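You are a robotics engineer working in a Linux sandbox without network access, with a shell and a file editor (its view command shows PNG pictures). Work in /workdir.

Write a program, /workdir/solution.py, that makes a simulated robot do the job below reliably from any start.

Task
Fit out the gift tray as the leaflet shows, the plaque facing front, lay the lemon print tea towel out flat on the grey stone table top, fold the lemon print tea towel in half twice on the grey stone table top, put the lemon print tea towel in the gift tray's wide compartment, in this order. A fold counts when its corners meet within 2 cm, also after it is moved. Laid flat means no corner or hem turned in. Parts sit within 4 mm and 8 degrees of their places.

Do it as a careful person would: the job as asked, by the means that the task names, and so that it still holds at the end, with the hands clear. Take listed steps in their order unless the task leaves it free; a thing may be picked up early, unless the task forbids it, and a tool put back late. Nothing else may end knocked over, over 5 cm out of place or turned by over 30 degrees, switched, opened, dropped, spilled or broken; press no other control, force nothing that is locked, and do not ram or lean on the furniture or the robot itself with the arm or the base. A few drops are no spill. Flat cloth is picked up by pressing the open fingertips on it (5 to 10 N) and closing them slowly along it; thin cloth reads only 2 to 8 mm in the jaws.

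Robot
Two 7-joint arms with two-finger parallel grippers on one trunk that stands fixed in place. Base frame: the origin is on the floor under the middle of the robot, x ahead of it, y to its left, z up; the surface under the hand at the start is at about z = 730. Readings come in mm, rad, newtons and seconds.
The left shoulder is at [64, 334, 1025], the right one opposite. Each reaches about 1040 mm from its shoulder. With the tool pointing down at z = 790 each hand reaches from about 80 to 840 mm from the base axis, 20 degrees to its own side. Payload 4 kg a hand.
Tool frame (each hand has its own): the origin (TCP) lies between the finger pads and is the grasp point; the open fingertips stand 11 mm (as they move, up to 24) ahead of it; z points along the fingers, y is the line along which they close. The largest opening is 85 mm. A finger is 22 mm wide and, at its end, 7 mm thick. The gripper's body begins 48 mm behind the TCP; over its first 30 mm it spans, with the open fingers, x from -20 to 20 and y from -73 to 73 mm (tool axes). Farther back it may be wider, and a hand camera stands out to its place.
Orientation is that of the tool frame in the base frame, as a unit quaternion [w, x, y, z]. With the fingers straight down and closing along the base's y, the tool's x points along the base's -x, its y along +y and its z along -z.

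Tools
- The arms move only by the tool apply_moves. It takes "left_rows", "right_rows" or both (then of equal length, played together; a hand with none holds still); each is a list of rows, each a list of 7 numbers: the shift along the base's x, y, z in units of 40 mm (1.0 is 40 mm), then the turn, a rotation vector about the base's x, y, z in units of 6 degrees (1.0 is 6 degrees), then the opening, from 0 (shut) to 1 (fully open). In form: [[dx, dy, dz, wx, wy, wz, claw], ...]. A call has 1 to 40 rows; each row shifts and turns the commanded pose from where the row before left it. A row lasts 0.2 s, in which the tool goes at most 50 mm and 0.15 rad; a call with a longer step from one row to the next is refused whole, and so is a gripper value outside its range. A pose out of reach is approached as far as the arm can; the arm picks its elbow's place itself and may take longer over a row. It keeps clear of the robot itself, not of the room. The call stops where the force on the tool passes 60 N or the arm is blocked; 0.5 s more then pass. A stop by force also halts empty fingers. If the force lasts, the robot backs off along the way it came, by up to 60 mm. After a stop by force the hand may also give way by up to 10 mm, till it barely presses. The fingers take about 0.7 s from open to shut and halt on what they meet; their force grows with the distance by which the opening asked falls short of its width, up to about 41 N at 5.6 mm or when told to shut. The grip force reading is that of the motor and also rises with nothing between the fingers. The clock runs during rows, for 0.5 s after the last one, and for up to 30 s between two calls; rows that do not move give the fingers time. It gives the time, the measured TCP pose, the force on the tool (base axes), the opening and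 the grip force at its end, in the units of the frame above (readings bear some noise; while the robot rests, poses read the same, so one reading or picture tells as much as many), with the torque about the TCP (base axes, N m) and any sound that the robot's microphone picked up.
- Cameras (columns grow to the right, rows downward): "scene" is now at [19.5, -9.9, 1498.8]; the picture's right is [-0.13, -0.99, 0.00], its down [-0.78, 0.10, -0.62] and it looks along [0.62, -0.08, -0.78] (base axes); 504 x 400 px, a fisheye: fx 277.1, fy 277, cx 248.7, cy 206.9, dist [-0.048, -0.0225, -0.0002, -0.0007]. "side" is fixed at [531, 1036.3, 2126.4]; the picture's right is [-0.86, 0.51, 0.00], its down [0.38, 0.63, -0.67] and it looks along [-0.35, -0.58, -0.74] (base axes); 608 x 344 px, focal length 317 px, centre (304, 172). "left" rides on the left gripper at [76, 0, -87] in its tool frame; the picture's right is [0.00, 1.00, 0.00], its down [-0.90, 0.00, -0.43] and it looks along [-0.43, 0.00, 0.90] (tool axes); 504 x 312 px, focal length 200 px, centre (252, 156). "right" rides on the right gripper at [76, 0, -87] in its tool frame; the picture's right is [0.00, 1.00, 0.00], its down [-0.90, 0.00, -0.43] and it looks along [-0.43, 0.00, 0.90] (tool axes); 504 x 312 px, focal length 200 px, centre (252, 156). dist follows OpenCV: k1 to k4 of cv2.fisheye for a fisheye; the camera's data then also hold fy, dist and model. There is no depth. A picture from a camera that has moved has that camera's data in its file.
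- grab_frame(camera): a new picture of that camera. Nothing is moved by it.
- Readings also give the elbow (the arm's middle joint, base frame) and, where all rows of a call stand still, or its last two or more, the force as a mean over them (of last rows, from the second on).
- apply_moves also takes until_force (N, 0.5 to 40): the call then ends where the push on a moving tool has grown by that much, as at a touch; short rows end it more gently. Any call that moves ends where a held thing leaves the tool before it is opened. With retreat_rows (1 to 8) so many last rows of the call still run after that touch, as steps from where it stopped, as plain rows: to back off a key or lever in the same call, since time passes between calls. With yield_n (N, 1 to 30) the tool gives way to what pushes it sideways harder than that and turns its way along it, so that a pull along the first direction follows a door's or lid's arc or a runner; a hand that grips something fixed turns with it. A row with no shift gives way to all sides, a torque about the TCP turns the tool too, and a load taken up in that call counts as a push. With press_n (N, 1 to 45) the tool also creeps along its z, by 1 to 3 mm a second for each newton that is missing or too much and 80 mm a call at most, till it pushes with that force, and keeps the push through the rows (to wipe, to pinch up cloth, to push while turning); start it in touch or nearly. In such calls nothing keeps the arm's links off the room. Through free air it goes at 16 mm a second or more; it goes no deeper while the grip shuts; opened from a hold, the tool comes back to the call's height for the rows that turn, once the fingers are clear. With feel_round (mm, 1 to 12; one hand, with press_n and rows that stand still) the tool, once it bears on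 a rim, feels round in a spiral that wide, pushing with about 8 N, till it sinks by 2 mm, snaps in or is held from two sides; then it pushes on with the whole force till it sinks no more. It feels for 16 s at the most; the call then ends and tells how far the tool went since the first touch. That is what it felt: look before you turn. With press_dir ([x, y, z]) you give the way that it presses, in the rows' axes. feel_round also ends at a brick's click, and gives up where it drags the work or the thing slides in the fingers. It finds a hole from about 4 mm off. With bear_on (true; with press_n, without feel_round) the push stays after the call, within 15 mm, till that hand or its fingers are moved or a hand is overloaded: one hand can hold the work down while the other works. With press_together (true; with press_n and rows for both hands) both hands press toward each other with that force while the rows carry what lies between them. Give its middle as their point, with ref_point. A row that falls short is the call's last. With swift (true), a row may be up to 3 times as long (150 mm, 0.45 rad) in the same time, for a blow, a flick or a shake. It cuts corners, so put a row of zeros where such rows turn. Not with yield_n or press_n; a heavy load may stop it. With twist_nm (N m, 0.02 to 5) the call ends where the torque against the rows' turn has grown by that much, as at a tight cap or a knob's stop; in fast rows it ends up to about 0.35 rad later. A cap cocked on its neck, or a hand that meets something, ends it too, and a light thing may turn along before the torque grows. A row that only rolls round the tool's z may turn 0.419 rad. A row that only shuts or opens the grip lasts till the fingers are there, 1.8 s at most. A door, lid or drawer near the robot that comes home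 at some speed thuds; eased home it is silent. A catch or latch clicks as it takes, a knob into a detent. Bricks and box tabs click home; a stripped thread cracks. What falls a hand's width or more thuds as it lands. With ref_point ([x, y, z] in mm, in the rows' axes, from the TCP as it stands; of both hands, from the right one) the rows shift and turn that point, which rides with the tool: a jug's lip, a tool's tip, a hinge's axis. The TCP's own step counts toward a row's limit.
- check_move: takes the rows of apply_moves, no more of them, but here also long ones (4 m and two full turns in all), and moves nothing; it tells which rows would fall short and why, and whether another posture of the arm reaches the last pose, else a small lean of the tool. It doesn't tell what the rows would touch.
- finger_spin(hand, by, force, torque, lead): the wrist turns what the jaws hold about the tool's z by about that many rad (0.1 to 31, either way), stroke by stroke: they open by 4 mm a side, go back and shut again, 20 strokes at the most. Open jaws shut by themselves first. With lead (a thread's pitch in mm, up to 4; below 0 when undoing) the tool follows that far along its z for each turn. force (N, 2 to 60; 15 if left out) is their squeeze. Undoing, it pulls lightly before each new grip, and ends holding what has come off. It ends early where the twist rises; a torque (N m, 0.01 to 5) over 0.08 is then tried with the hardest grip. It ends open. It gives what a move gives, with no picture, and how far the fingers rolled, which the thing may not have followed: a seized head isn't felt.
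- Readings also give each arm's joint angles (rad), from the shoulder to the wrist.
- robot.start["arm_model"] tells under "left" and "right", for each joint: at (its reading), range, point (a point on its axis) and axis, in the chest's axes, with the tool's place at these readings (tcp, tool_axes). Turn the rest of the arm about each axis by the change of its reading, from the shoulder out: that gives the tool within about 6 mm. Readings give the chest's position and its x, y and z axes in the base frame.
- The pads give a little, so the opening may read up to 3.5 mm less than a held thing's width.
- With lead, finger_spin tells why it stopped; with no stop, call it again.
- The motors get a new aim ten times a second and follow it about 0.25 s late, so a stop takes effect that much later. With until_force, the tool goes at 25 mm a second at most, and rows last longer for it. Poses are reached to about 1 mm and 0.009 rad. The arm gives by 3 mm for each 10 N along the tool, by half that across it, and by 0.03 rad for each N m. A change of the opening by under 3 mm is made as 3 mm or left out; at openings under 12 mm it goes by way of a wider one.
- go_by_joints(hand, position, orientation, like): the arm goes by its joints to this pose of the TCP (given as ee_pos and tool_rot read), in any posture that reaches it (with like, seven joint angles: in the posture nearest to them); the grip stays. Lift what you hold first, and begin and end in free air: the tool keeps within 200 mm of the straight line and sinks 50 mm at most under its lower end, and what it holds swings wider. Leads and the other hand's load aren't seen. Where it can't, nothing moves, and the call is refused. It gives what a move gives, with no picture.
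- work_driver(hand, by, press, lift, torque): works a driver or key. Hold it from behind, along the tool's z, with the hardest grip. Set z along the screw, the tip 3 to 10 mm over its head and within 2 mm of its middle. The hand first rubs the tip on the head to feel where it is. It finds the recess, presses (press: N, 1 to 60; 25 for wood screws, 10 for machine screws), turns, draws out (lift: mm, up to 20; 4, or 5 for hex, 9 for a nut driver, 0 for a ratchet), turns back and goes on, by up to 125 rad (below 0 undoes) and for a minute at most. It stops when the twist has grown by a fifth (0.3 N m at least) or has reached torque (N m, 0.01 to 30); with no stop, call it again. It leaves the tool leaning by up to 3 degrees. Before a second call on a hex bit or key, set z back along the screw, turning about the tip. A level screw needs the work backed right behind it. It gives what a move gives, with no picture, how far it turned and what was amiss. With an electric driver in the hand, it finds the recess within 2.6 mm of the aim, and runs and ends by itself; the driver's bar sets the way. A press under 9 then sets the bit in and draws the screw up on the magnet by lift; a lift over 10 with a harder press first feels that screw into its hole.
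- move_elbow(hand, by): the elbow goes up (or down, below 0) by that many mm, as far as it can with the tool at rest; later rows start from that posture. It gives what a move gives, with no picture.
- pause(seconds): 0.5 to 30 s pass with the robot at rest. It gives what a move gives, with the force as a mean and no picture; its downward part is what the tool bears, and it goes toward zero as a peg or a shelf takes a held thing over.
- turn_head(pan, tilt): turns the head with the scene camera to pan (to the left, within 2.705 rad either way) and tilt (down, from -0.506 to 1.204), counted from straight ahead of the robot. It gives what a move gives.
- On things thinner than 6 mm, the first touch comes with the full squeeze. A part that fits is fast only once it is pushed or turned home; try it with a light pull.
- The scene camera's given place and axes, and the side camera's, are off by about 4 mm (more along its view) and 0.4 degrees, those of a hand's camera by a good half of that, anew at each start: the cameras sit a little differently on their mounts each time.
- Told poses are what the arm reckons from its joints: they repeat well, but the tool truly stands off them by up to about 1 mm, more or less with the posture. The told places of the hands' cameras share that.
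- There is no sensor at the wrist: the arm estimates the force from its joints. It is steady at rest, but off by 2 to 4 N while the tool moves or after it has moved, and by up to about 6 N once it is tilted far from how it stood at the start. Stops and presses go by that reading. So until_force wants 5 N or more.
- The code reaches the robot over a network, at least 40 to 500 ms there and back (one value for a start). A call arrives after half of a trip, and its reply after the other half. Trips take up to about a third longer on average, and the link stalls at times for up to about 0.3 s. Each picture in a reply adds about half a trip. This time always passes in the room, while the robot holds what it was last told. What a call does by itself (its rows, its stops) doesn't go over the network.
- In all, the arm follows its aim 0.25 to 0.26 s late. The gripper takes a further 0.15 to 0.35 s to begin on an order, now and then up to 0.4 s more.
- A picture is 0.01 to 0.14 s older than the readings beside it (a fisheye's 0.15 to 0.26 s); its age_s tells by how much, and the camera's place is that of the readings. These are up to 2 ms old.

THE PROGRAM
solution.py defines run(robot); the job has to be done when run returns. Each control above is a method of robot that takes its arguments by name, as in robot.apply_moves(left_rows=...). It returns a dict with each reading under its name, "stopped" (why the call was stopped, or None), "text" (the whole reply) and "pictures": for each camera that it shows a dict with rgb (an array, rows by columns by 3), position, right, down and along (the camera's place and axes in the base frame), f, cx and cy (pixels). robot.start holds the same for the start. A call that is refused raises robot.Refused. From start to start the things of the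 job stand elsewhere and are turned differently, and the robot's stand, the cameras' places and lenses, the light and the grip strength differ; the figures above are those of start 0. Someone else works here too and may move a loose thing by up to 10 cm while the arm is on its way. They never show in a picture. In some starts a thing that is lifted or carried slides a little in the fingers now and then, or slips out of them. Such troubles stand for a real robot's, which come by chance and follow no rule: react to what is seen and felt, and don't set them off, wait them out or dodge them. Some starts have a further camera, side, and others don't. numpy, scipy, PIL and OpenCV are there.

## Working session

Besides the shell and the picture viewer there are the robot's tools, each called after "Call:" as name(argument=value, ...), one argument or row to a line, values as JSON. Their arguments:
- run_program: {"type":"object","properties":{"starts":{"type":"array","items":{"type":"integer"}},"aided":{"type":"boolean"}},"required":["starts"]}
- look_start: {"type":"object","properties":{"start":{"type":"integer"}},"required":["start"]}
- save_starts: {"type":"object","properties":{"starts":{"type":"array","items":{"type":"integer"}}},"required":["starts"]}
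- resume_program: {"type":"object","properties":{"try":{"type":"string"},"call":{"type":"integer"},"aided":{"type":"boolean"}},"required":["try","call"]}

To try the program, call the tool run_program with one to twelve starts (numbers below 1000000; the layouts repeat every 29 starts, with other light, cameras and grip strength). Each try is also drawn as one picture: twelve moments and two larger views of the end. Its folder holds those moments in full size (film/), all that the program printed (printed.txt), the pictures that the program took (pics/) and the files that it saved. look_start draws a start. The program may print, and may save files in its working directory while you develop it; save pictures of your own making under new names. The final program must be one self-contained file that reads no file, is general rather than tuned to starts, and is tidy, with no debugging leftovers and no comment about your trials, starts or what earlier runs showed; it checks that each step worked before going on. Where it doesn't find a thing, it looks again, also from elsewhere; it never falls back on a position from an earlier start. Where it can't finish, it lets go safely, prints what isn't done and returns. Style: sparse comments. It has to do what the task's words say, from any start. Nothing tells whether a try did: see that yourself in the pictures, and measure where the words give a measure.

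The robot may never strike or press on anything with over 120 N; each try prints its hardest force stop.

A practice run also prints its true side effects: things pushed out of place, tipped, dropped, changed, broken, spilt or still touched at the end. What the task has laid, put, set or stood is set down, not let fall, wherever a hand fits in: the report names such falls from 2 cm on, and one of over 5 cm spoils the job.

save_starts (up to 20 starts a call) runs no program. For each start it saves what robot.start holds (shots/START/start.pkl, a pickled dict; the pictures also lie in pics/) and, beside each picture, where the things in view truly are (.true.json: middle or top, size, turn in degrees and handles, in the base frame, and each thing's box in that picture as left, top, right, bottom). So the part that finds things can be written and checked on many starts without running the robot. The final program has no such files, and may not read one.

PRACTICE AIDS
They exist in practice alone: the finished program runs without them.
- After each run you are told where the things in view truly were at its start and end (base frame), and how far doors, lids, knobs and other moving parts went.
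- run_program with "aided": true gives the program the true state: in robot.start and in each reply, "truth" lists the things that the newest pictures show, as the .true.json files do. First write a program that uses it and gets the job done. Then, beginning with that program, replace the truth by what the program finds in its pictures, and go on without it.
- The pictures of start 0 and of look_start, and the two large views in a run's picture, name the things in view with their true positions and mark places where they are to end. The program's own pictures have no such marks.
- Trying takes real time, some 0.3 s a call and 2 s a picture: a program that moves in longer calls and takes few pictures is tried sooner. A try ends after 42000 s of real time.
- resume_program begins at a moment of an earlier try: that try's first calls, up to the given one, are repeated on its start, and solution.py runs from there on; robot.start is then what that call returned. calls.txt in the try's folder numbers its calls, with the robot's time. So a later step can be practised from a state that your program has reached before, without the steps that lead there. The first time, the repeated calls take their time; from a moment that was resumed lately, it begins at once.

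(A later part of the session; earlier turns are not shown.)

```bash
cd /workdir && cat src/t_cloth.py src/s_slide.py
```

```text
LONG, SHORT = 450.0, 314.0
STITCH, STRIPE, INSET, FLAP = 3.0, 16.0, 17.0, 53.0


def left_of(d):
    return np.cross(UP, d)


def unburnt(pic):
    """The picture with what is too bright for the camera counted as very bright."""
    colour = pic["colour"].copy()
    burnt = pic["rgb"][..., :2].min(-1) >= 249
    colour[burnt] *= np.maximum(1.35 / colour[burnt, :1], 1)
    return dict(pic, colour=colour)


def cloth_mask(colour, usable, step):
    """The towel and its stripe. Where glare takes the cream away, cloth is what is lighter than the table nearby."""
    light, yellow, red = tints(colour, 0.7)
    cream = opened((yellow > 0.13) & (red < 0.045) & (light > 0.3) & usable, 1)
    lemon = opened((yellow > 0.45) & (red < 0.03 + 0.08 * yellow) & usable, 1)
    bare = (usable & ~near(cream | (yellow < -0.16), 35 / step) & (light > 0.6)).astype(np.float32)
    ground = cv2.GaussianBlur(colour[..., 0] * bare, (0, 0), 25 / step) + 1e-4
    ground /= cv2.GaussianBlur(bare, (0, 0), 25 / step) + 1e-4
    bright = (colour[..., 0] > 1.13 * np.maximum(ground, 1)) & usable
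    around = cv2.morphologyEx(colour[..., 0], cv2.MORPH_CLOSE, disc(9 / step))
    stripe = (yellow < 0.03) & (colour[..., 0] < 0.72 * around) & closed(cream | bright, 9 / step)
    stripe |= (yellow < -0.2) & usable & near(cream | bright, 7 / step)
    glare = bright & (near(stripe, 11 / step) | near(lemon, 24 / step))
    parts = [b for b in blobs(closed(cream | stripe | lemon | glare, 2)) if (b & lemon).sum() > 300 / step ** 2]
    if not parts:
        raise Trouble("the towel is not in view")
    mask = opened(ndimage.binary_fill_holes(parts[0]), 2)
    return mask, stripe & mask


def outline_of(sheet, mask):
    """Evenly spaced points round a mask, with the mask to their left."""
    rim = max(cv2.findContours(mask.astype(np.uint8), cv2.RETR_EXTERNAL, cv2.CHAIN_APPROX_NONE)[0], key=len)
    line = sheet.point(ndimage.gaussian_filter1d(rim[:, 0, ::-1].astype(float), 1.5, axis=0, mode="wrap"))
    if np.cross(line, np.roll(line, -1, 0))[:, 2].sum() < 0:
        line = line[::-1]
    line = np.vstack([line, line[:1]])
    arc = np.r_[0, np.cumsum(np.linalg.norm(np.diff(line, axis=0), axis=1))]
    return np.stack([np.interp(np.arange(0, arc[-1], STITCH), arc, line[:, i]) for i in range(3)], 1)


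class Nook:
    """A point of the outline with the ways onward and back from it; true for a corner of the towel itself."""

    def __init__(self, index, tip, onward, back, true):
        self.index, self.tip, self.onward, self.back, self.true = index, tip, onward, back, true
        self.inward = unit(onward + back + 0.2 * left_of(onward - back))


class Line:
    """Two points to hang the towel from, left and right as seen toward its nearer end, with the flap between them and that end."""

    def __init__(self, left, right, flap, cost):
        self.ends, self.flap, self.cost = (left, right), flap, cost
        wide = norm(left - right) > SHORT + 10
        self.width, self.length = (LONG, SHORT) if wide else (SHORT, LONG)


class Cloth:
    """The towel as it shows from above: its outline, where that is a hem with its blue stripe, and its corners."""

    def __init__(self, sheet, colour, seen, allowed):
        self.sheet, self.colour, self.seen = sheet, colour, seen
        self.mask, self.stripe = cloth_mask(colour, seen & allowed, sheet.step)
        self.area = self.mask.sum() * sheet.step ** 2
        self.middle = sheet.points[self.mask].mean(0)
        self.depth = cv2.distanceTransform(self.mask.astype(np.uint8), cv2.DIST_L2, 5) * sheet.step
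        self.outline = outline_of(sheet, self.mask)
        way = unit(self.shifted(4) - self.shifted(-4))
        inside = self.outline + np.arange(5, 22, 1.5)[:, None, None] * left_of(way)
        striped = sheet.sample(self.stripe, inside).max(0) > 0.4
        self.hemmed = ndimage.uniform_filter1d(striped.astype(float), 11, mode="wrap") > 0.55
        a, b = unit(self.outline - self.shifted(-13)), unit(self.shifted(13) - self.outline)
        self.bend = np.degrees(np.arctan2(np.cross(a, b)[:, 2], (a * b).sum(1)))
        peaks = (self.bend > 52) & (self.bend == ndimage.maximum_filter1d(self.bend, 41, mode="wrap"))
        self.tips = [self.nook_at(k) for k in np.flatnonzero(peaks)]
        self.corners = [nook for nook in self.tips if nook.true]

    def shifted(self, count):
        return np.roll(self.outline, -count, 0)

    def nook_at(self, k):
        n, runs = len(self.outline), (np.arange(3, 24), -np.arange(3, 24))
        ways = [unit(self.outline[(k + run[15:]) % n].mean(0) - self.outline[(k + run[:5]) % n].mean(0)) for run in runs]
        true = min(self.hemmed[(k + run) % n].mean() for run in runs) > 0.7
        return Nook(k, self.outline[k], *ways, bool(true))

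    def hem_lines(self):
        """For each end of the towel, the line nearest to it that joins two straight hems, if there is one."""
        spots = np.flatnonzero(ndimage.minimum_filter1d(self.hemmed, 19, mode="wrap") & (abs(self.bend) < 16))
        if not len(spots):
            return
        points, ways = self.outline[spots], unit(self.shifted(10) - self.shifted(-10))[spots]
        along, across = (np.einsum("knx,kx->kn", self.outline - points[:, None], axis) for axis in (ways, left_of(ways)))
        ahead, behind = ((sense * along * (across < 45)).max(1) for sense in (1, -1))
        chords, forward = points - points[:, None], unit(ways[:, None] - ways)
        skew = abs((unit(chords) * forward).sum(-1))
        fits = (ways @ ways.T < -0.85) & ((chords * left_of(forward)).sum(-1) > 220) & (skew < 0.2)
        fits &= (np.minimum(ahead[:, None], behind) >= FLAP) & (np.maximum(ahead[:, None], behind) < 0.36 * (ahead + behind))
        while fits.any():
            i, j = np.unravel_index(np.where(fits, ahead[:, None] + behind + 100 * skew, np.inf).argmin(), fits.shape)
            end = np.roll(self.hemmed, -spots[i])[:(spots[j] - spots[i]) % len(self.outline)]
            sharp = sum(norm(corner.tip - points[k]) < 80 and self.blunt(corner) < 10 for corner in self.corners for k in (i, j))
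            flap = max(ahead[i], behind[j])
            yield Line(*(points[k] + INSET * left_of(ways[k]) for k in (j, i)), flap, flap / 20 - 2 * sharp - 3 * end.mean())
            fits &= forward @ forward[i, j] < 0.7

    def tip_lines(self, opening):
        """Lines between two outermost points; good ones are long, have little cloth ahead and hems behind them."""
        n, run = len(self.outline), np.arange(5, 40)
        for j, i in {tuple(int(np.argmax(self.outline @ direction(yaw + off))) for off in (50, -50)) for yaw in range(0, 360, 15)}:
            left, right = self.outline[[j, i]]
            forward = left_of(unit(right - left))
            worth = min(norm(left - right), SHORT) - max(norm(left - right) - LONG, 0) * 3 - 2 * ((self.outline - left) @ forward).max()
            worth += 90 * (self.hemmed[(j + run) % n].mean() + self.hemmed[i - run].mean())
            worth += 60 * sum(norm(corner.tip - tip) < 25 for corner in self.corners for tip in (left, right))
            yield Line(*(self.room_for(tip, forward, opening) for tip in (left, right)), 0, 20 - worth / 40)

    def room_for(self, tip, way, opening):
        """The point nearest to a tip at which both open fingertips stand on the cloth."""
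        grid = np.stack(np.meshgrid(np.arange(-90, 91, 2.0), np.arange(-90, 91, 2.0), [0.0]), -1).reshape(-1, 3)
        feet = np.array([s * (opening / 2 + 6) * way + t * 9 * left_of(way) for s in (-1, 1) for t in (-1, 1)])
        depth = self.sheet.sample(self.depth, tip + grid[:, None] + feet).min(1)
        return tip + grid[np.argmin(np.linalg.norm(grid, axis=1) + 1000 * (depth < 2))]

    def box(self):
        """The least rectangle round the outline: its frame, with y the axis nearer to the base's y, and its size."""
        middle, size, angle = cv2.minAreaRect(self.outline[:, :2].astype(np.float32))
        quarters = int(round(angle / 90))
        return Place(at(middle, self.middle[2]), angle - 90 * quarters), np.roll(size, quarters)

    def quad(self):
        """The four outermost points: near right, far right, far left, near left."""
        flat = self.box()[0].into(self.outline)
        return self.outline[np.argmax(flat[:, :2] @ np.array([[-1, 1, 1, -1], [-1, -1, 1, 1]]), 0)]

    def squared(self):
        """The same corners, taken where the sides next to them would meet."""
        quad, corners = self.quad(), []
        for corner, before, after in zip(quad, np.roll(quad, 1, 0), np.roll(quad, -1, 0)):
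            ways = unit([before - corner, after - corner])
            normals = np.array([left_of(way) for way in ways])[:, :2]
            points = np.array([self.rim(corner + 32 * way, inward)[:2] for way, inward in zip(ways, ways[::-1])])
            corners.append(at(np.linalg.pinv(normals) @ (normals * points).sum(1), corner[2]))
        return np.array(corners)

    def rim(self, point, inward):
        """Where the line through a point close to the outline crosses it."""
        line = self.outline - point
        close = (abs(line @ left_of(inward)) < 9) & (abs(line @ inward) < 60)
        return point + inward * (np.median(line[close] @ inward) if close.any() else 0)

    def across(self, a, b, inset):
        """On the line through two points close to the outline, the two that lie this far within it."""
        return np.array([self.rim(p, unit(q - p)) + inset * unit(q - p) for p, q in ((a, b), (b, a))])

    def recess(self, k):
        """How far the corner of the top layer, known by its stripe, stays behind this one of the four outermost."""
        corner, after, _, before = np.roll(self.squared(), -k, 0)
        ways, depths, offsets = unit([before - corner, after - corner]), np.arange(5, 62.0), []
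        for way, inward in zip(ways, ways[::-1]):
            share = self.sheet.sample(self.stripe, corner + depths[:, None, None] * inward + np.arange(36, 68.0)[:, None] * way).mean(1)
            offsets.append(max(depths[share > 0.45], default=np.inf) - STRIPE)
        return np.array(offsets)

    def blunt(self, corner):
        """How far a corner stays behind the point where its two hems would meet."""
        n = len(self.outline)
        a, b = (self.outline[(corner.index + run) % n].mean(0) for run in (np.arange(8, 24), -np.arange(8, 24)))
        normals = np.array([left_of(corner.onward), left_of(corner.back)])[:, :2]
        meet = np.linalg.lstsq(normals, [normals[0] @ a[:2], normals[1] @ b[:2]], rcond=None)[0]
        return float((corner.tip[:2] - meet) @ corner.inward[:2])

    def is_open(self):
        return len(self.corners) == 4 and self.hemmed.mean() > 0.9 and self.area > 0.6 * LONG * SHORT

    def gathers(self):
        """For an open towel: by how much its most gathered side is short, and two points between which to pull that out."""
        tips = np.array([corner.tip - self.blunt(corner) * corner.inward for corner in self.corners])
        sides = np.linalg.norm(np.roll(tips, -1, 0) - tips, axis=1)
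        short = np.maximum(np.roll([LONG, SHORT] * 2, int(sides[1::2].sum() > sides[::2].sum())) - sides, 1)
        k = short.argmax()
        a, b, c, d = np.roll(tips, -k, 0)
        share = max(short[k - 2] / (short[k] + short[k - 2]), 0.1)
        return short[k], self.across(a + share * (d - a), b + share * (c - b), 10)

    def is_oblong(self, size, slack):
        corners = self.squared()
        sides = np.linalg.norm(np.roll(corners, -1, 0) - corners, axis=1)
        return abs(sides - np.tile(size, 2)).max() < slack and abs(self.area / self.box()[1].prod() - 1) < 0.14

    def lies_flat(self, slack=9.0):
        return self.is_open() and self.hemmed.mean() > 0.98 and max(map(self.blunt, self.corners)) < 10 and self.gathers()[0] < slack


TIP = 23.0
BOARD_HANDLES = [((60, -98, BOARD_TOP + 2), 90)]
TRAY_HANDLES = [((-146, 0, 16), 90), ((0, 134, 16), 0), ((0, -134, 16), 0)]


def straight(start, goal, point):
    yield [Place(start.origin + t * (goal.origin - start.origin), start.yaw + t * wrap(goal.yaw - start.yaw))
           for t in np.linspace(0, 1, 5)]


def trailing(start, goal, point):
    """Courses on which a thing held at a point follows like a trailer, so that it hardly twists the jaws."""
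    axle = -at(point, 0) * (115 / norm(point[:2])) ** 2
    need = goal.out(axle) - start.out(axle)
    for delay in (0, 0.5, 1):
        yaws = start.yaw + wrap(goal.yaw - start.yaw) * np.clip(np.linspace(0, 2, 13) - delay, 0, 1)
        ways = np.array([direction(yaw + heading(point)) for yaw in (yaws[1:] + yaws[:-1]) / 2])
        lengths = ways @ np.linalg.solve(ways.T @ ways + 0.5 * np.eye(3), need)
        rest = need - lengths @ ways
        steps = lengths[:, None] * ways + unit(rest) * min(norm(rest), 15 + abs(lengths).sum() / 5) / len(ways)
        yield [Place(p, yaw).inner(-axle) for p, yaw in zip(np.cumsum([start.out(axle), *steps], 0), yaws)]


def amiss(a, b):
    """How far two places differ; below 1 they count as the same."""
    return np.hypot(norm(a.origin - b.origin) / 28, wrap(a.yaw - b.yaw) / 13)


class Slider(Fitter):
    """Slides the empty board out of the way and the tray within reach of both hands, and both back again."""

    def course_cost(self, name, stops, goal):
        """Small for a short course to the goal that keeps the tray off the leaflet, the wall and what lies to its left."""
        cost = 6 * amiss(stops[-1], goal) / amiss(stops[0], goal) + sum(norm(a.origin - b.origin) for a, b in zip(stops, stops[1:])) / 200
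        if name == "tray":
            corners = np.array([stop.out(grid_of((-150, 0, 150), (-138, 0, 138), (3,))) for stop in stops + [goal]])
            gaps, reach = self.room(corners, ("room", "leaflet")).min(1), self.table.into(corners)[..., 1].max(1)
            cost += max(min(gaps[0], gaps[-1], 15) - gaps.min(), reach.max() - max(reach[0], reach[-1]) - 25, 0) / 2
        return cost

    def slide(self, name, start, goal, handles, courses):
        """Slides a thing by a handle to the goal, or half of the way where that is easier; gives its new place."""
        options, others = [], set(self.solids) - {"room", "leaflet"}
        for (point, yaw), share in product(handles, (1, 2)):
            for stops in (course[:len(course) // share + 1] for course in courses(start, goal, point)):
                base = self.course_cost(name, stops, goal)
                for side, pitch, h in product((0, 180), range(-40, 41, 10), HANDS):
                    R = tool(yaw + side, pitch)
                    way = [(stop.out(point + 11 * abs(R[2, 0]) * UP - TIP * R[:, 2]), stop.R @ R) for stop in stops]
                    cost = base + (pitch / 30) ** 2
                    if all(cost < option[0] for option in options):
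                        cost += self.cost(h, *way[0], 50, (name,), (0, 80)) + self.cost(h, *way[-1], 50, others, (0, 80))
                        options.append((cost + max(self.cost(h, *pose, 10, others) for pose in way), h, way, stops[-1]))
        cost, h, way, end = min(options, key=lambda option: option[0])
        if cost == np.inf:
            raise Trouble(f"the {name} cannot be reached")
        self.park(other(h), 30)
        self.travel(h, way[0][0] + 32 * UP, way[0][1], self.floor() + 130, 56)
        if not self.touch(h, way[0][0], 10):
            self.grip(h, 0)
        held = 3 < self.width(h) < 40
        if held:
            self.move({h: way[1:]}, step=18, swing=3)
        self.release(h)
        self.park(h, 30)
        return end if held else start

    def shift_board(self, goal):
        for attempt in range(6):
            self.set_board(self.board_in(self.gaze(self.board.origin)) or self.board)
            if amiss(self.board, goal) < 1:
                return
            self.set_board(self.slide("board", self.board, goal, BOARD_HANDLES, straight))
        raise Trouble("the board does not slide to its place")

    def shift_tray(self, goal):
        for attempt in range(6):
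            self.find_tray()
            for part in PARTS:
                self.note(part, self.seat(part))
            if amiss(self.tray, goal) < 1 + attempt / 8:
                return
            self.set_tray(self.slide("tray", self.tray, goal, TRAY_HANDLES, trailing))
        raise Trouble("the tray does not slide to its place")
```

```bash
cd /workdir && cat src/u_towel.py
```

```text
PINCH = 50.0
RIDGE = 19.0


def closing(opening):
    """Claw values that shut slowly, and at the last in one step."""
    return np.minimum(np.r_[opening, np.linspace(opening, 11, int(opening / 4.5)), 0, 0, 0], opening) / JAW


def drape(start, end, hang):
    """(ahead, height, roll) for fingertips that draw what hangs under them over the table till it lies."""
    drag = end - start - hang
    return [(start, hang + 50, 0), (start + 5, hang + 22, 0), (start + 0.8 * drag + 8, hang - 22, 0),
            (end - 0.5 * hang, 0.48 * hang, 0), (end - 40, 32, 0), (end - 12, 14, 0), (end, 5, 0)]


def sweep(end, flap):
    """The last of a drape with a flap ahead of the fingers: back while that comes down, then on again."""
    return [(end - 0.35 * flap, flap + 14, 0), (end - 0.9 * flap - 10, 0.62 * flap, 0), (end - 1.5 * flap - 12, 8, 0), (end, 7, 0)]


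class Lift:
    """Both hands go up from their pinches, swing round, and follow a path (ahead, height, roll) in a frame."""

    def __init__(self, tips, yaws, swing, place, path):
        self.tips, self.yaws, self.swing, self.place, self.path = tips, yaws, swing, place, path
        self.top = place.out([path[0][0], 0, path[0][1]])
        self.middle = (tips["left"] + tips["right"]) / 2

    def stops(self, span, centres):
        arms = {h: tip - self.middle if span is None else unit(tip - self.middle) * span / 2 for h, tip in self.tips.items()}
        return {h: [(centre + turn(UP, turned) @ arms[h], self.yaws[h] + turned,
                     np.radians(roll) * direction(self.place.yaw + 90 + turned - self.swing)) for centre, turned, roll in centres]
                for h in HANDS}

    def rise(self, span=None, roll=0.0, shares=(0.05, 0.95, 1)):
        return self.stops(span, [(at(self.middle, self.middle[2] + t * (self.top - self.middle)[2]), 0, (1 - t) * roll) for t in shares])

    def onward(self, span=None):
        way = at(self.top - self.middle, 0)
        shares = np.sin(np.linspace(0, np.pi / 2, int(max(norm(way) / 19, abs(self.swing) / 4.5, 3)))) ** 2
        centres = [(self.top - (1 - t) * way, t * self.swing, 0) for t in shares]
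        centres += [(self.place.out([ahead, 0, height]), self.swing, roll) for ahead, height, roll in self.path[:1] * 7 + self.path]
        return self.stops(span, centres)


class Clother(Slider):
    """Pinches, carries and lays down cloth."""

    def front(self, u, shift=0.0, low=60.0, high=345.0, yaw=0.0):
        """A place on the table in front of the robot, as far as these bounds along the table allow."""
        return self.table.inner([u, np.clip(self.table.into([460, 0, 0])[1] + shift, low, high), 0], yaw)

    @property
    def bed(self):
        return self.front(230)

    def wait(self, h):
        """Holds a hand up beside the bed, over the table."""
        spot = self.bed.out([60, SIDE[h] * 340, 300])
        self.travel(h, *self.holding(h, spot, self.arm[h].azimuth(spot)), self.floor() + 200, JAW)

    def cloth_in(self, pics, anywhere=False):
        sheet = Sheet(self.table, (-40, -340), (620, 640), 1.5)
        allowed = (self.room(sheet.points + 2 * UP) > 0) | (self.table.into(sheet.points)[..., 0] < 1) | anywhere
        return Cloth(sheet, *sheet.draw([unburnt(pic) for pic in pics], 3), allowed)

    def cloth_seen(self, h, target, distance, yaws, whole=True):
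        """Looks at the towel from above; from further places too if the whole is wanted and some is not clear."""
        pics, cloth = [], None
        for attempt in range(4):
            pics.append(self.look(h, target, distance, yaws))
            try:
                cloth = self.cloth_in(pics)
            except Trouble:
                target = self.bed.out([0, 220 * (-1) ** attempt, 0])
                continue
            rim = near(cloth.mask, 4) & (cloth.depth < 6)
            hidden = rim & (~cloth.seen | (cloth.sheet.glare(cloth.colour) > 1.17) & (attempt == 0))
            if hidden.sum() < 25 or not whole:
                break
            target = self.bed.into(cloth.sheet.points[blobs(hidden)[0]].mean(0))
            target = self.bed.out(np.clip(target, [-110, -220, 0], [210, 160, 0]))
        if cloth is None:
            raise Trouble("the towel is not found")
        return cloth

    def view_bed(self, target=None, distance=440.0):
        self.withdraw()
        self.wait("left")
        return self.cloth_seen("right", self.bed.origin if target is None else target, distance, self.bed.yaw + np.array([0, -15, 15]))

    def holding(self, h, tip, yaw, lean=(0, 0, 0), level=False):
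        """The pose with the fingertips at a point; level keeps both tips equally high."""
        R = joined(yaw, lean)
        p, R = self.arm[h].eased(tip, R, TIP, R[:, 1] if level else None, 50 if level else 76)
        if not level and tip[2] < self.floor() + 12:
            even = self.holding(h, tip, yaw, R[:, 1] * (R[:, 1] @ lean), True)
            if self.arm[h].strain(*even) < 0.8 and even[1][2, 0] > -0.5:
                return even
        low = p[2] + TIP * R[2, 2] - 11 * abs(R[2, 0]) - 7 * abs(R[2, 1]) - self.floor()
        return p + max(0, -low) * UP, R

    def tip(self, h):
        p, R = self.aim[h]
        return p + TIP * R[:, 2]

    def yaw(self, h):
        return split(self.aim[h][1])[0]

    def pinch_cost(self, h, tip, yaw, opening=PINCH, lean=(0, 0, 0)):
        p, R = self.holding(h, at(tip, self.floor()), yaw, lean, True)
        if R[2, 0] < -0.5:
            return np.inf, (p, R)
        return self.cost(h, p, R, opening, room=15) + 3 * (1 + R[2, 2]), (p, R)

    def aside(self, h, p, R):
        """A pose above this one and off to the hand's own side, clear of the other arm."""
        tip = at(p + TIP * R[:, 2], self.floor() + 110) + [0, 110 * SIDE[h], 0]
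        return self.dodged(h, *self.holding(h, tip, split(R)[0]))

    def approach(self, poses, opening, gap=20.0):
        crowded = len(poses) == 2 and self.apart(poses) < 140 and max(norm(self.pos(h) - p) for h, (p, _) in poses.items()) > 70
        for h, (p, R) in poses.items():
            stop = self.aside(h, p, R) if crowded else (p + gap * UP, R)
            self.travel(h, *stop, self.floor() + 130 * (norm(self.pos(h) - p) > 70), opening)
        if crowded and self.move({h: [(p + z * UP, R) for z in (90, gap)] for h, (p, R) in poses.items()}):
            raise Trouble("the hands do not get to the towel together")

    def withdraw(self):
        if self.apart(self.aim) < 140:
            self.move({h: [self.aside(h, *self.aim[h])] for h in HANDS})

    def stand_on(self, poses, opening):
        self.approach(poses, opening, 28)
        for h, (p, _) in poses.items():
            self.touch(h, p - 14 * UP)

    def pinch(self, poses, opening):
        """Pinches the cloth under these poses; folds that spring out of the closing jaws do not matter."""
        self.stand_on(poses, opening)
        for attempt in range(3):
            with suppress(Slipped):
                return self.play({h: [(at(p, self.aim[h][0][2]), R, claw) for claw in closing(opening)] for h, (p, R) in poses.items()},
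                                 press_n=8, press_dir=DOWN)
            opening = min(map(self.width, poses))

    def let_go(self, hands, opening=PINCH, rise=90.0):
        self.grip(hands, opening, rows=2)
        self.move({h: [(self.aim[h][0] + z * UP, None) for z in (15, rise)] for h in hands}, step=25)

    def paired(self, stops):
        """Poses for both hands at their stops, leant apart as far as is needed to keep the arms clear of each other."""
        sideways = 3 * ramp(stops[0][0][2] - self.floor(), 50, 150)
        axis, options = left_of(unit(unit(stops[0][0] - stops[1][0]) + [0, sideways, 0])), []
        for angle in np.radians(range(0, 28, 3)):
            poses = {h: self.holding(h, tip, yaw, lean + SIDE[h] * angle * axis) for h, (tip, yaw, lean) in zip(HANDS, stops)}
            options.append((self.apart(poses), poses))
            if options[-1][0] > 38:
                break
        return max(options, key=lambda option: option[0])[1]

    def posed(self, ways):
        if len(ways) == 1:
            return {h: [self.holding(h, *stop) for stop in way] for h, way in ways.items()}
        pairs = [self.paired(stops) for stops in zip(ways["left"], ways["right"])]
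        return {h: [poses[h] for poses in pairs] for h in HANDS}

    def carry(self, ways, step=30.0, **options):
        """Moves fingertips that hold cloth through lists of (point, yaw, lean)."""
        stopped = self.move(self.posed(ways), step=step, **options)
        if min(self.width(h) for h in ways) < 0.4:
            raise Slipped("the towel slips out of the fingers")
        if stopped and not options:
            raise Trouble("the arms do not get through with the towel: " + stopped)
        return stopped

    def way_cost(self, ways):
        """Counts strain, lack of room, and how far the hands have to lean otherwise than wanted, most of all near the table."""
        poses, cost = self.posed(ways), 0
        for h in HANDS:
            for (p, R), (tip, yaw, lean) in zip(poses[h], ways[h]):
                off = (1 - R[:, 2] @ joined(yaw, lean)[:, 2]) * (12 if tip[2] < self.floor() + 60 else 2)
                cost = max(cost, self.cost(h, p, R, 10, room=15 - 11 * bool(lean.any())) + off)
        gap = min(self.apart(dict(zip(HANDS, pair))) for pair in zip(*poses.values()))
        return cost + (np.inf if gap < 25 else max(0, 1 - gap / 60))

    def best_lift(self, pairs, lays, span=None):
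        """The easiest way to lift by one of these pairs of points and to lay down by one of these (frame, path), with its cost.
        A pair's first point comes to lie on the frame's left."""
        lifts, best = [], (np.inf, None)
        for pair, hands in product(pairs, (HANDS, HANDS[::-1])):
            tips, ridge = dict(zip(hands, pair)), heading(pair[0] - pair[1])
            for sides in ((0, 180), (180, 180), (0, 0), (180, 0)):
                yaws = dict(zip(hands, ridge + np.array(sides)))
                costs, poses = zip(*(self.pinch_cost(h, tips[h], yaws[h]) for h in HANDS))
                for rank, (place, path) in enumerate(lays if self.apart(dict(zip(HANDS, poses))) > 20 else []):
                    lift = Lift(tips, yaws, wrap(place.yaw + 90 - ridge), place, path)
                    ways = {h: way[:1] + way[::-4] for h, way in lift.onward(span).items()}
                    twist = max(abs(wrap(yaw - self.arm[h].azimuth(p))) for h in HANDS for p, yaw, _ in ways[h])
                    lifts.append((sum(costs) + rank / 20 + (twist / 140) ** 8 + abs(lift.swing) / 300, lift, ways))
        for cost, lift, ways in sorted(lifts, key=lambda option: option[0]):
            if cost < best[0]:
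                best = min(best, (cost + self.way_cost(ways), lift), key=lambda option: option[0])
        return best

    def pinch_both(self, lift, openings, least=1.5):
        """Pinches with both hands, and anew with one that holds too little."""
        hands = HANDS[::-1]
        for opening in openings:
            self.pinch({h: self.pinch_cost(h, lift.tips[h], lift.yaws[h])[1] for h in hands}, opening)
            hands = [h for h in hands if self.width(h) < least]
            if not hands:
                return
            self.let_go(hands, opening, rise=28)
        raise Trouble("the fingers get no hold on the towel")

    def put_down(self):
        """Sets down whatever cloth a hand still holds."""
        for h in HANDS:
            self.aim[h] = self.pose(h)
        low = [h for h in HANDS if self.tip(h)[2] < self.floor() + 160 and self.room(at(self.tip(h), self.floor())) > 30]
        if low:
            self.move({h: [(self.pos(h) - max(self.tip(h)[2] - self.floor() - 25, 0) * UP, None)] for h in low}, step=25)
            self.let_go(low)
        holding = [h for h in HANDS if 0.4 < self.width(h) < 20]
        if len(holding) == 1:
            self.wait(other(holding[0]))
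        if holding:
            span = min(norm(self.tip("left") - self.tip("right")), 300) if len(holding) > 1 else 160
            spots = {h: self.bed.out([-30, SIDE[h] * span / 2, 30]) for h in holding}
            self.move(self.posed({h: [(at(spot, z), self.arm[h].azimuth(spot), np.zeros(3))
                                      for z in (max(self.tip(h)[2], spot[2] + 150), spot[2])] for h, spot in spots.items()}), step=30)
            self.let_go(holding)


class Spreader(Clother):
    """Spreads the towel: hung from a line near one end, as on a clothesline, it is drawn over the table and laid down."""

    def has_room(self, place, behind, length, width):
        """Whether a cloth lies on the table there, with nothing in its way from this far behind its middle."""
        lying = self.table.into(place.out(grid_of((-length / 2, length / 2), (-width / 2, width / 2), (0,))))
        swept = place.out(grid_of(np.linspace(-behind, length / 2, 9), np.linspace(-width / 2, width / 2, 7), (2,)))
        return lying[:, 0].min() > 15 and lying[:, 1].max() < TABLE_HALF - 20 and self.room(swept, ("tray", "board", "leaflet")).min() > 12

    def lays(self, line):
        held = max(line.flap, 30)
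        start, end = -line.length / 2 - 75, line.length / 2 - held
        path = drape(start, end, line.length - held - RIDGE)
        if line.flap:
            path = [stop for stop in path if stop[1] > line.flap + 10] + sweep(end, line.flap - RIDGE)
        yaws = (90, -90) if line.length == LONG else (0, 180)
        places = [self.front(240 if yaw == 0 else 205, shift, yaw=yaw) for shift in (0, 50, -50, 100) for yaw in yaws]
        return [(place, path) for place in places if self.has_room(place, -start, line.length, line.width)][:6]

    def next_lay(self, cloth):
        """The best line that both hands reach and the lift by it, if there is one."""
        best = (np.inf, None)
        for line in sorted([*cloth.hem_lines(), *cloth.tip_lines(PINCH)], key=lambda line: line.cost)[:8]:
            if line.cost + 0.5 < best[0]:
                pairs = [line.ends] if line.flap else [line.ends, line.ends[::-1]]
                cost, lift = self.best_lift(pairs, self.lays(line), line.width - 2 * INSET)
                best = min(best, (line.cost + cost / 2, (line, lift)), key=lambda option: option[0])
        return best[1]

    def lay_anew(self, line, lift):
        self.pinch_both(lift, (PINCH, 58))
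        self.carry(lift.rise(), 40)
        span, whole = norm(np.subtract(*line.ends)), line.width - 2 * INSET - 3
        if span < whole - 5:
            taut = self.carry(lift.rise(whole, shares=(1,)), 10, until_force=7)
            span = norm(self.tip("left") - self.tip("right")) - 5 * bool(taut)
        self.carry(lift.onward(span))
        self.let_go(HANDS)

    def smooth(self, slack, ends):
        """Draws a pleat out with the shut fingers of both hands, which slide on the cloth once it is taut."""
        pull, options = unit(ends[0] - ends[1]) * (slack / 2 + 7), []
        for hands, sides in product((HANDS, HANDS[::-1]), product((90, -90), repeat=2)):
            ways = {h: [(at(end + t * sense * pull, self.floor()), heading(pull) + side, np.zeros(3)) for t in (0, 1)]
                    for h, end, sense, side in zip(hands, ends, (1, -1), sides)}
            twist = sum(abs(wrap(way[0][1] - self.arm[h].azimuth(way[0][0]))) for h, way in ways.items())
            options.append((self.way_cost(ways) + twist / 400, ways))
        cost, ways = min(options, key=lambda option: option[0])
        if cost == np.inf:
            raise Trouble("the hands do not reach the towel together")
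        poses = self.posed(ways)
        self.stand_on({h: poses[h][0] for h in HANDS[::-1]}, 0)
        self.move({h: [self.aim[h], (self.aim[h][0] + b[0] - a[0], b[1])] for h, (a, b) in poses.items()}, step=6, press_n=6, press_dir=DOWN)
        self.move({h: [(self.aim[h][0] + 70 * UP, None)] for h in HANDS}, step=25)

    def loosen(self, cloth):
        """Hangs the towel from one hand and draws it out along the table."""
        options = []
        for nook, h, side in product(cloth.tips, HANDS, range(0, 360, 45)):
            yaw = heading(nook.inward) + side
            tip = cloth.room_for(nook.tip, direction(yaw + 90), PINCH)
            cost, pose = self.pinch_cost(h, tip, yaw)
            twist = wrap(yaw - self.arm[h].azimuth(tip))
            options.append((cost + norm(tip - nook.tip) / 30 + (twist / 90) ** 2 - 2 * nook.true, h, pose, tip, twist))
        cost, h, pose, tip, twist = min(options, key=lambda option: option[0])
        if cost == np.inf:
            raise Lost("the towel lies out of reach")
        self.park(other(h), 30)
        self.pinch({h: pose}, PINCH)
        place = self.front(190, yaw=90 * SIDE[h])
        stops = [tip + z * UP for z in (20, 200, 400)] + [place.out([ahead, 0, z]) for ahead, z, _ in drape(-230, 230, 400)]
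        self.carry({h: [(p, self.arm[h].azimuth(p) + twist, np.zeros(3)) for p in stops]}, 40)
        self.let_go([h])

    def spread(self, tries=28):
        best = idle = pulls = 0
        for attempt in range(tries):
            cloth = self.view_bed()
            if cloth.lies_flat(10 + 3 * pulls):
                return cloth
            try:
                if cloth.is_open() and pulls < 4 and cloth.gathers()[0] >= 10 + 3 * pulls:
                    pulls += 1
                    self.smooth(*cloth.gathers())
                    continue
                share, pulls = cloth.area / (LONG * SHORT), 0
                best, idle = (share, 0) if share > min(best + 0.05, 0.75) else (best, idle + 1)
                lay = idle < 2 + (len(cloth.corners) > 2) and self.next_lay(cloth)
                if lay:
                    self.lay_anew(*lay)
                else:
                    best = 0
                    self.loosen(cloth)
            except Lost:
                raise
            except Trouble:
                self.put_down()
        raise Lost("the towel does not come to lie flat")
```

```bash
cd /workdir && cat src/v_fold.py; cat xx.py xc.py xk.py x7b.py ex.sh
```

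```text
SLANT, BITE, EAR, CREEP = 50.0, 24.0, 31.0, 7.0
CUFF, DEEP_CUFF, STRADDLE = 41.0, 54.0, 78.0
TWO_LAYERS, FOUR_LAYERS = 2.2, 3.7
HALVED, QUARTERED = (223, 316), (230, 157)
ARC = ((0.9, 0.18), (0.55, 0.56), (0.15, 0.83), (-0.2, 0.8), (-0.55, 0.58), (-0.8, 0.3), (-0.94, 0.12), (-1, 0))
INTO_TRAY = ((-70, 215), (0, 210), (14, 178), (2, 135), (-60, 60), (-95, 30))


def leaning(toward, degrees):
    """The lean of a hand whose body tips this way."""
    return np.radians(degrees) * left_of(toward)


class Flap:
    """The half of the once folded towel that is turned over: its hem runs from the folded edge to the open corner."""

    def __init__(self, hem, goal):
        self.hem, self.goal, self.length = hem, goal, norm(hem[1] - hem[0])
        self.along = unit(hem[1] - hem[0])
        self.out = left_of(self.along) * np.sign(left_of(self.along) @ (hem[0] - goal[0]))
        self.yaw = heading(-self.along)

    def astride(self, s, opening, spin=0.0, depth=BITE, height=1.5):
        """A slanted pose with one fingertip on the table under the hem."""
        R = joined(self.yaw, leaning(self.out, SLANT))
        R = turn(R[:, 2], spin * np.sign(np.cross(R[:, 2], UP) @ self.along)) @ R
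        up = R[:, 1] * np.sign(R[2, 1])
        nose = self.hem[0] + s * self.along - depth * self.out + (7 * up[2] + 11 * abs(R[2, 0]) + height) * UP
        return nose + opening / 2 * up - tip_ahead(opening) * R[:, 2], R, opening / JAW

    def across(self, tip):
        """The points of the hem and of the opposite side that lie abreast of a fingertip."""
        share = (tip - self.hem[0]) @ self.along / self.length
        return [ends[0] + share * (ends[1] - ends[0]) for ends in (self.hem, self.goal)]

    def over(self, h, tip, arc, shift=0.0):
        """Stops on the arc that takes a point of the flap to its mirror image."""
        a, b = self.across(tip)
        radius, leans = (tip - (a + b) / 2) @ unit(a - b), (-30, 0, SLANT) if h == "right" else (-45, 0, 0)
        return [((a + b) / 2 + radius * x * unit(a - b) + (radius * z + 13) * UP + shift, self.yaw,
                 leaning(self.out, np.interp(x, (-0.8, 0.2, 0.95), leans))) for x, z in arc]


class Folder(Spreader):
    """Folds the spread towel twice."""

    pack = None

    def folding_places(self, behind):
        """Places for the first fold, those first where the second is easiest."""
        def strain(place):
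            flap = Flap(*(place.out([[LONG / 4, y, 0], [-LONG / 4, y, 0]]) for y in (-SHORT / 2, SHORT / 2)))
            threading = max(self.cost("right", *flap.astride(*stop)[:2], stop[1]) for stop in ((70, 68, 40, -35), (200, 34)))
            turning = self.way_cost({h: flap.over(h, flap.hem[0] - BITE * flap.out + s * flap.along, ARC[::7]) for h, s in zip(HANDS, (22, 200))})
            return turning + threading + self.pinch_cost("left", flap.hem[0] - BITE * flap.out, flap.yaw + 90)[0]
        places = [Place([x, y, self.floor()], 13) for x in (420, 440, 460) for y in (-35, -10, -60, 15, -80, -100)]
        return sorted((place for place in places if self.has_room(place, behind, LONG / 2 + 60, SHORT - 30)), key=strain)[:4]

    def first_fold(self, cloth):
        """Lifted along its middle line, the halves hang evenly and are laid down together."""
        a, b, c, d = cloth.quad()
        ends = max(((a + d) / 2, (b + c) / 2), ((a + b) / 2, (c + d) / 2), key=lambda line: -norm(line[0] - line[1]))
        pair, start, hang = cloth.across(*ends, INSET), -LONG / 4 - 80, (LONG - PINCH) / 2
        path = drape(start, hang - LONG / 4, hang)
        lift = self.best_lift([pair, pair[::-1]], [(place, path) for place in self.folding_places(-start)])[1]
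        if lift is None:
            raise Trouble("the hands do not reach the towel together")
        self.pinch_both(lift, (PINCH, 58, 66))
        self.carry(lift.rise(), 24)
        self.carry(lift.onward(), 24)
        self.let_go(HANDS, 26)
        self.pack = lift.place

    def edge_pinch(self, edges, out, yaw, cuff):
        """One finger holds the cloth down while the other, rolled down onto the table, pushes its edge in till all layers rise."""
        def pose(h, gap):
            return self.holding(h, edges[h] + (gap / 2 - cuff) * out, yaw, leaning(out, 3.1 * min(CUFF / cuff, 1)), True)
        self.stand_on({h: pose(h, cuff + 7) for h in edges}, cuff + 7)
        claws = closing(cuff + 7)
        poses = {h: [pose(h, max(claw * JAW, 6)) for claw in np.r_[claws[0], claws]] for h in edges}
        self.play({h: [(at(p, self.aim[h][0][2]), R, claw) for (p, R), claw in zip(poses[h], claws)] for h in edges}, press_n=8, press_dir=DOWN)

    def open_toward(self, way):
        """Opens both hands so that only the fingers on this side move."""
        self.play({h: [(p + t * R[:, 1] * np.sign(R[:, 1] @ way), R, 26 / JAW) for t in (0.1, 7, 10)] for h, (p, R) in self.aim.items()})

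    def stand_by(self, flap, h):
        self.travel(h, *flap.astride(75, 68, 40, -40, 30)[:2], self.floor() + 130, 68)

    def trace(self, flap, h, start, end, drawn_in):
        """The other hand lifts the folded corner that it holds till this one has all hems between its fingers.
        Then it pins the corner down, and this hand slides along the hems and grips them by the open corner."""
        helper, depth = other(h), BITE + 9 + drawn_in
        tip, yaw = at(self.tip(helper), self.floor()), self.yaw(helper)
        lifted = [(tip + (ahead + drawn_in / 3) * flap.along + z * (UP - (15 - drawn_in) / 60 * flap.out), yaw, leaning(-flap.out, lean))
                  for ahead, z, lean in ((1, 25, 5), (17, 64, 22), (7, 38, 22), (1, 12, 20))]
        self.carry({helper: lifted[:2]}, 15)
        self.move({h: [flap.astride(start, 68, 40, -30), flap.astride(start, 68, 40, depth)]}, step=12)
        self.move({h: [flap.astride(start + 16, 54, 22, depth - 2), flap.astride(start + 26, 36, 0, depth - 6)],
                   **self.posed({helper: lifted[2:]})}, step=8)
        self.touch(helper, self.aim[helper][0] - 20 * UP)
        self.go(h, *flap.astride(end, 34), step=10)
        gaps = [34, 34, 28, 22, 16, 11, 0, 0, 0]
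        self.play({h: [(*flap.astride(end, max(a, 3))[:2], b / JAW) for a, b in zip(gaps, gaps[1:])]})

    def brush_off(self, h, way):
        """Opens a hand and topples the ridge that it held this way."""
        p, R = self.aim[h]
        self.move({h: [(p + s * way + z * UP, R, 30 / JAW) for s, z in ((0, 3), (8, 4), (16, 4), (55, 5), (60, 50))]}, step=12)

    def slip_off(self, h):
        """A slanted hand raises its upper finger and draws back from under the cloth."""
        p, R = self.aim[h]
        up = R[:, 1] * np.sign(R[2, 1])
        steps = ((0.1, 0), (7, 0), (11, 0), (11, 12), (11, 24), (11, 36), (11, 50), (11, 70))
        self.play({h: [(p + rise * up - back * R[:, 2], R, 26 / JAW) for rise, back in steps]})

    def turn_over(self, flap):
        """Just before they come down, the hands see how far the lower half has slid."""
        tips = {h: self.tip(h) for h in HANDS}
        self.carry({h: flap.over(h, tips[h], ARC[:-2]) for h in HANDS}, 20)
        nooks = self.cloth_in([self.frame(h) for h in HANDS]).tips
        slid = {h: min((nook.tip - corner for nook in nooks if norm(nook.tip - corner) < 32), key=norm, default=0)
                for h, corner in zip(HANDS, flap.goal)}
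        self.carry({h: flap.over(h, tips[h], ARC[-2:], slid[h] + CREEP * flap.out + 4 * flap.along) for h in HANDS}, 15)
        self.open_toward(flap.out)
        self.move({h: [(p - x * flap.out + z * UP, R) for x, z in ((12, 4), (42, 7), (55, 50))] for h, (p, R) in self.aim.items()}, step=15)

    def folded(self, size, slack):
        cloth = self.view_bed(self.pack.origin, 380)
        if not cloth.is_oblong(size, slack):
            raise Trouble("the corners of the fold do not meet")
        return cloth

    def take_corner(self, slack):
        """Gives the corners that the once folded towel had when the right hand got both its layers."""
        for attempt in range(3):
            a, b, c, d = self.folded(HALVED, slack + 6 * attempt).squared()
            flap = Flap(np.array([b, a]), np.array([c, d]))
            self.stand_by(flap, "right")
            self.edge_pinch({"left": b - BITE * flap.out}, -flap.along, flap.yaw + 90, DEEP_CUFF)
            self.trace(flap, "right", DEEP_CUFF + 18, flap.length - EAR, 0)
            self.brush_off("left", -flap.along)
            if self.width("right") > TWO_LAYERS:
                return a, b, c, d
            self.slip_off("right")
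        raise Trouble("the fingers do not get both layers of the towel")

    def second_fold(self, slack):
        a, b, c, d = self.take_corner(slack)
        width = norm(a - d)
        cloth = self.cloth_seen("left", (a + b + 2 * (c + d)) / 6, 330, self.pack.yaw + np.array([0, 20]), False)
        _, b, c, d = cloth.squared()
        a = cloth.rim(d + (width - 65) * unit(b - c), unit(c - d))
        flap = Flap(np.array([b, d + width * unit(a - d)]), np.array([c, d]))
        self.edge_pinch({"left": b + 22 * flap.along}, flap.out, flap.yaw, CUFF)
        self.turn_over(flap)
        self.pack = Place((c + d) / 2 + width / 4 * flap.out, heading(flap.out))

    def fold(self):
        """A fold that is not neat is spread out again."""
        for slack in (13, 13, 14, 15, 17, 20):
            try:
                self.first_fold(self.spread())
                self.second_fold(slack)
                return self.folded(QUARTERED, slack)
            except Lost:
                raise
            except Trouble:
                self.put_down()
        raise Trouble("the folds do not come out neat")


class Packer(Folder):
    """Lays the folded towel in the tray, which is slid within reach of both hands for that."""

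    def __init__(self, robot):
        super().__init__(robot)
        self.homes = []

    def clear_bed(self):
        self.homes = [(self.shift_tray, self.tray), (self.shift_board, self.board)]
        self.shift_board(self.table.inner([625, self.table.into(self.board.origin)[1], 0], -90))

    def swivel(self, cloth):
        """Turns the folded towel under the fingertips till the left hand gets at its hems."""
        middle = cloth.box()[0]
        goal = Place(at([max(middle.origin[0], 465), middle.origin[1]], self.floor()), -17)
        (p, R), (q, S) = (self.holding("right", at(place.origin, self.floor() - TIP + tip_ahead(JAW)), place.yaw + 90, level=True)
                          for place in (middle, goal))
        self.stand_on({"right": (p, R)}, JAW)
        self.move({"right": [(self.aim["right"][0] + q - p, S)]}, step=8, swing=3, press_n=5, press_dir=DOWN)
        self.go("right", self.aim["right"][0] + 60 * UP)
        self.pack = goal

    def squeeze(self, h, spot, yaw):
        """The fingers stand on the table on both sides of a corner and push its edges together, so that all layers rise."""
        p, R = self.pinch_cost(h, spot, yaw, STRADDLE)[1]
        self.stand_on({h: (p, R)}, STRADDLE)
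        claws = np.repeat(closing(STRADDLE), 2)[1:-3]
        with suppress(Slipped):
            self.play({h: [(at(p, self.aim[h][0][2] + tip_ahead(gap) - tip_ahead(STRADDLE)), R, claw)
                           for gap, claw in zip(np.r_[STRADDLE, STRADDLE, claws * JAW], claws)]}, press_n=6, press_dir=DOWN)

    def take_pack(self):
        """The right hand takes the folded corner, the left all four open ones."""
        for attempt in range(4):
            a, b, c, d = self.folded(QUARTERED, 30).squared()
            flap = Flap(np.array([c, d]), np.array([b, a]))
            inward = unit(flap.along - flap.out)
            self.stand_by(flap, "left")
            with suppress(Slipped):
                self.squeeze("right", c + (26 + 2 * attempt) * inward, heading(-inward))
                self.trace(flap, "left", 62, flap.length - EAR - 5, 15)
                if self.width("left") > FOUR_LAYERS and self.width("right") > TWO_LAYERS:
                    return flap
            self.let_go(["right"], 50, 50)
            self.slip_off("left")
        raise Trouble("the fingers do not get all layers of the folded towel")

    def serving(self, span):
        """The stops at which the hands, this far apart on the hems, lay the towel down from the divider on."""
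        tray = self.tray
        return {"left": [(tray.out([x, 7 - span / 2, z]), tray.yaw + 90, leaning(-tray.R[:, 0], 40)) for x, z in INTO_TRAY],
                "right": [(tray.out([x, 7 + span / 2, z]), tray.yaw + 135, np.zeros(3)) for x, z in INTO_TRAY]}

    def lift_in(self, flap):
        tips = {h: self.tip(h) for h in HANDS}
        place, _, rim = self.tray_by_rim(self.gaze(self.tray.origin))
        if rim.mean() > 0.38 and norm(place.origin - self.tray.origin) > 22:
            self.set_tray(place)
        ways = self.serving(norm((tips["left"] - tips["right"])[:2]))
        self.carry({h: [(tips[h] - x * flap.out + z * UP, self.yaw(h), leaning(flap.out, lean * (h == "left")))
                        for x, z, lean in ((4, 30, SLANT), (55, 140, 40), (110, 205, 40))] + ways[h][:2] for h in HANDS}, 22)
        self.carry({h: way[2:] for h, way in ways.items()}, 15)
        self.slip_off("left")
        self.let_go(HANDS, 44)

    def is_stowed(self):
        self.withdraw()
        self.wait("left")
        pic = self.look("right", self.tray.out([-46, 0, 0]), 360, self.tray.yaw + np.array([90, 75, 105]))
        sheet = Sheet(self.tray, (-330, -260), (200, 260), 1.5)
        cloth = Cloth(sheet, *sheet.draw([unburnt(pic)], 12), True)
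        spots = self.tray.into(sheet.points[cloth.mask])[:, :2]
        return (abs(spots - (-46, 0)) < (103, 136)).all(1).mean() > 0.9

    def stow(self):
        self.swivel(self.folded(QUARTERED, 30))
        self.find_tray()
        if self.way_cost(self.serving(175)) > 0.75:
            self.shift_tray(Place([470, -420, self.floor()], -90))
        self.lift_in(self.take_pack())
        if not self.is_stowed():
            raise Trouble("the towel does not lie in the wide compartment")

    def tidy(self):
        for shift, home in self.homes:
            shift(home)
        for h in HANDS:
            self.park(h, 30)
def sides(c): q=c.squared(); return [round(norm(q[i]-q[(i+1)%4])) for i in range(4)]
def snaps(g,m='',cams=('right',)):
    for h in cams: g.frame(h)
    P('  ',m,'c=%d'%len(LOG),gaps(g),*['%s/%.0f'%(g.width(h),g.now[h+'_grasp_force']) for h in HANDS])
class Late(Exception): pass
class X(Dev):
    limit=3300
    def next_lay(s,c):
        if time.time()-T0>s.limit: raise Late
        return super().next_lay(c)
    def cloth_in(s,*a):
        c=super().cloth_in(*a)
        if s.width('left')<10>s.width('right'): cv2.imwrite('mid.png',show_cloth(c,cor(s))[:400][::-1,::-1]); s.mid=c
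        return c
    def turn_over(s,f):
        tips={h:s.tip(h) for h in HANDS}; super().turn_over(f)
        P('   held',[round((f.across(t)[0]-t)@f.out) for t in tips.values()],'s',[round((t-f.hem[0])@f.along) for t in tips.values()],round(f.length),'slid',[L(min((n.tip-c for n in s.mid.tips),key=norm,default=UP)@s.pack.R[:,:2],0) for c in f.goal])
    def trace(s,*a): super().trace(*a); snaps(s,'traced')
    def edge_pinch(s,*a): super().edge_pinch(*a); snaps(s,'edge',tuple(a[0]))
    def open_toward(s,*a): super().open_toward(*a); snaps(s,'opened',('left',))
    def carry(s,ways,*a,**k):
        r=super().carry(ways,*a,**k)
        if s.pack and len(ways['left'])!=6 or s.pack and abs(s.pack.yaw)>45: snaps(s,'carried',HANDS[2-len(ways):])
        return r
    def folded(s,size,slack):
        try: return super().folded(size,slack)
        finally: c=s.last; P('FOLD%d'%(1+(size==QUARTERED)),c.is_oblong(size,slack),sides(c),'%.2f'%(c.area/c.box()[1].prod()),gaps(s),L(s.pack.into(cor(s)),0) if size==QUARTERED and slack<30 else '',tw(s)['top_z']-730,'c=%d'%len(LOG))
    def is_stowed(s):
        t=s.tray; r=super().is_stowed(); P('TRAY',r,gaps(s),L(s.tray.into(cor(s)),0),tw(s)['top_z']-730,'moved',err(s.tray,t),'c=%d'%len(LOG)); return r
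def C(g,m,cams=('right',)):
    for h in cams: g.frame(h)
    I=lambda v:str(np.round(v).astype(int).tolist()).replace(' ','')
    P(m,'c=%d'%len(LOG),gaps(g)[-1],I(g.tray.into(cor(g))),I([g.tray.into(g.pos(h)+TIP*g.rot(h)[:,2]) for h in HANDS]),*['%s/%.0f'%(g.width(h),g.now[h+'_grasp_force']) for h in HANDS])
def K(g,m,cams=HANDS):
    for h in cams: g.frame(h)
    I=lambda v:str(np.round(v).astype(int).tolist()).replace(' ','')
    P(m,'c=%d'%len(LOG),gaps(g)[:2],gaps(g)[-1],I(g.fr.into(cor(g))),I([g.fr.into(g.pos(h)+TIP*g.rot(h)[:,2]) for h in HANDS]),*['%s'%(g.width(h)) for h in HANDS])
class Y(X):
    limit=5000
    def squeeze(s,*a): s.fr=s.pack; K(s,'before',()); super().squeeze(*a); K(s,'shut',('left',))
    def swivel(s,c):
        P('recess',[L(c.recess(k),0) for k in range(4)]); super().swivel(c); s.stowing=1
    stowing=0
    def trace(s,*a):
        if s.stowing: Dev.trace(s,*a); K(s,'traced',('left',))
        else: super().trace(*a)
    def carry(s,w,*a,**k):
        if not s.stowing: return super().carry(w,*a,**k)
        r=Dev.carry(s,w,*a,**k)
        if len(w)==2: C(s,'carried',('left',))
        return r
    def lift_in(s,f):
        t=s.tray; super().lift_in(f); P('   tray',err(t,plc(thing(s,'wooden gift'))),err(s.tray,t))
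@guarded
def run(robot):
    g=Y(robot)
    try: g.fit_out()
    except Trouble as e: P('TRAY FAILED',e); g.clear_hands()
    P('DONE t',g.now['time'],'real %.0f'%(time.time()-T0)); P('TOWEL')
    try:
        g.clear_bed(); g.towel=1; g.fold(); g.stow()
    except (Trouble,Late) as e:
        P('FAILED',repr(e)); g.put_down()
    g.tidy(); g.look('right',g.tray.origin,360); P('HOME r=%.0f'%(time.time()-T0),gaps(g),L(g.tray.into(cor(g)),0))
(cat xx.py xc.py $1; echo "PARAMS=$2") > x_.py; python3 build.py x_.py ${3:-022_start66} ${4:-297} && python3 -m py_compile solution.py
```

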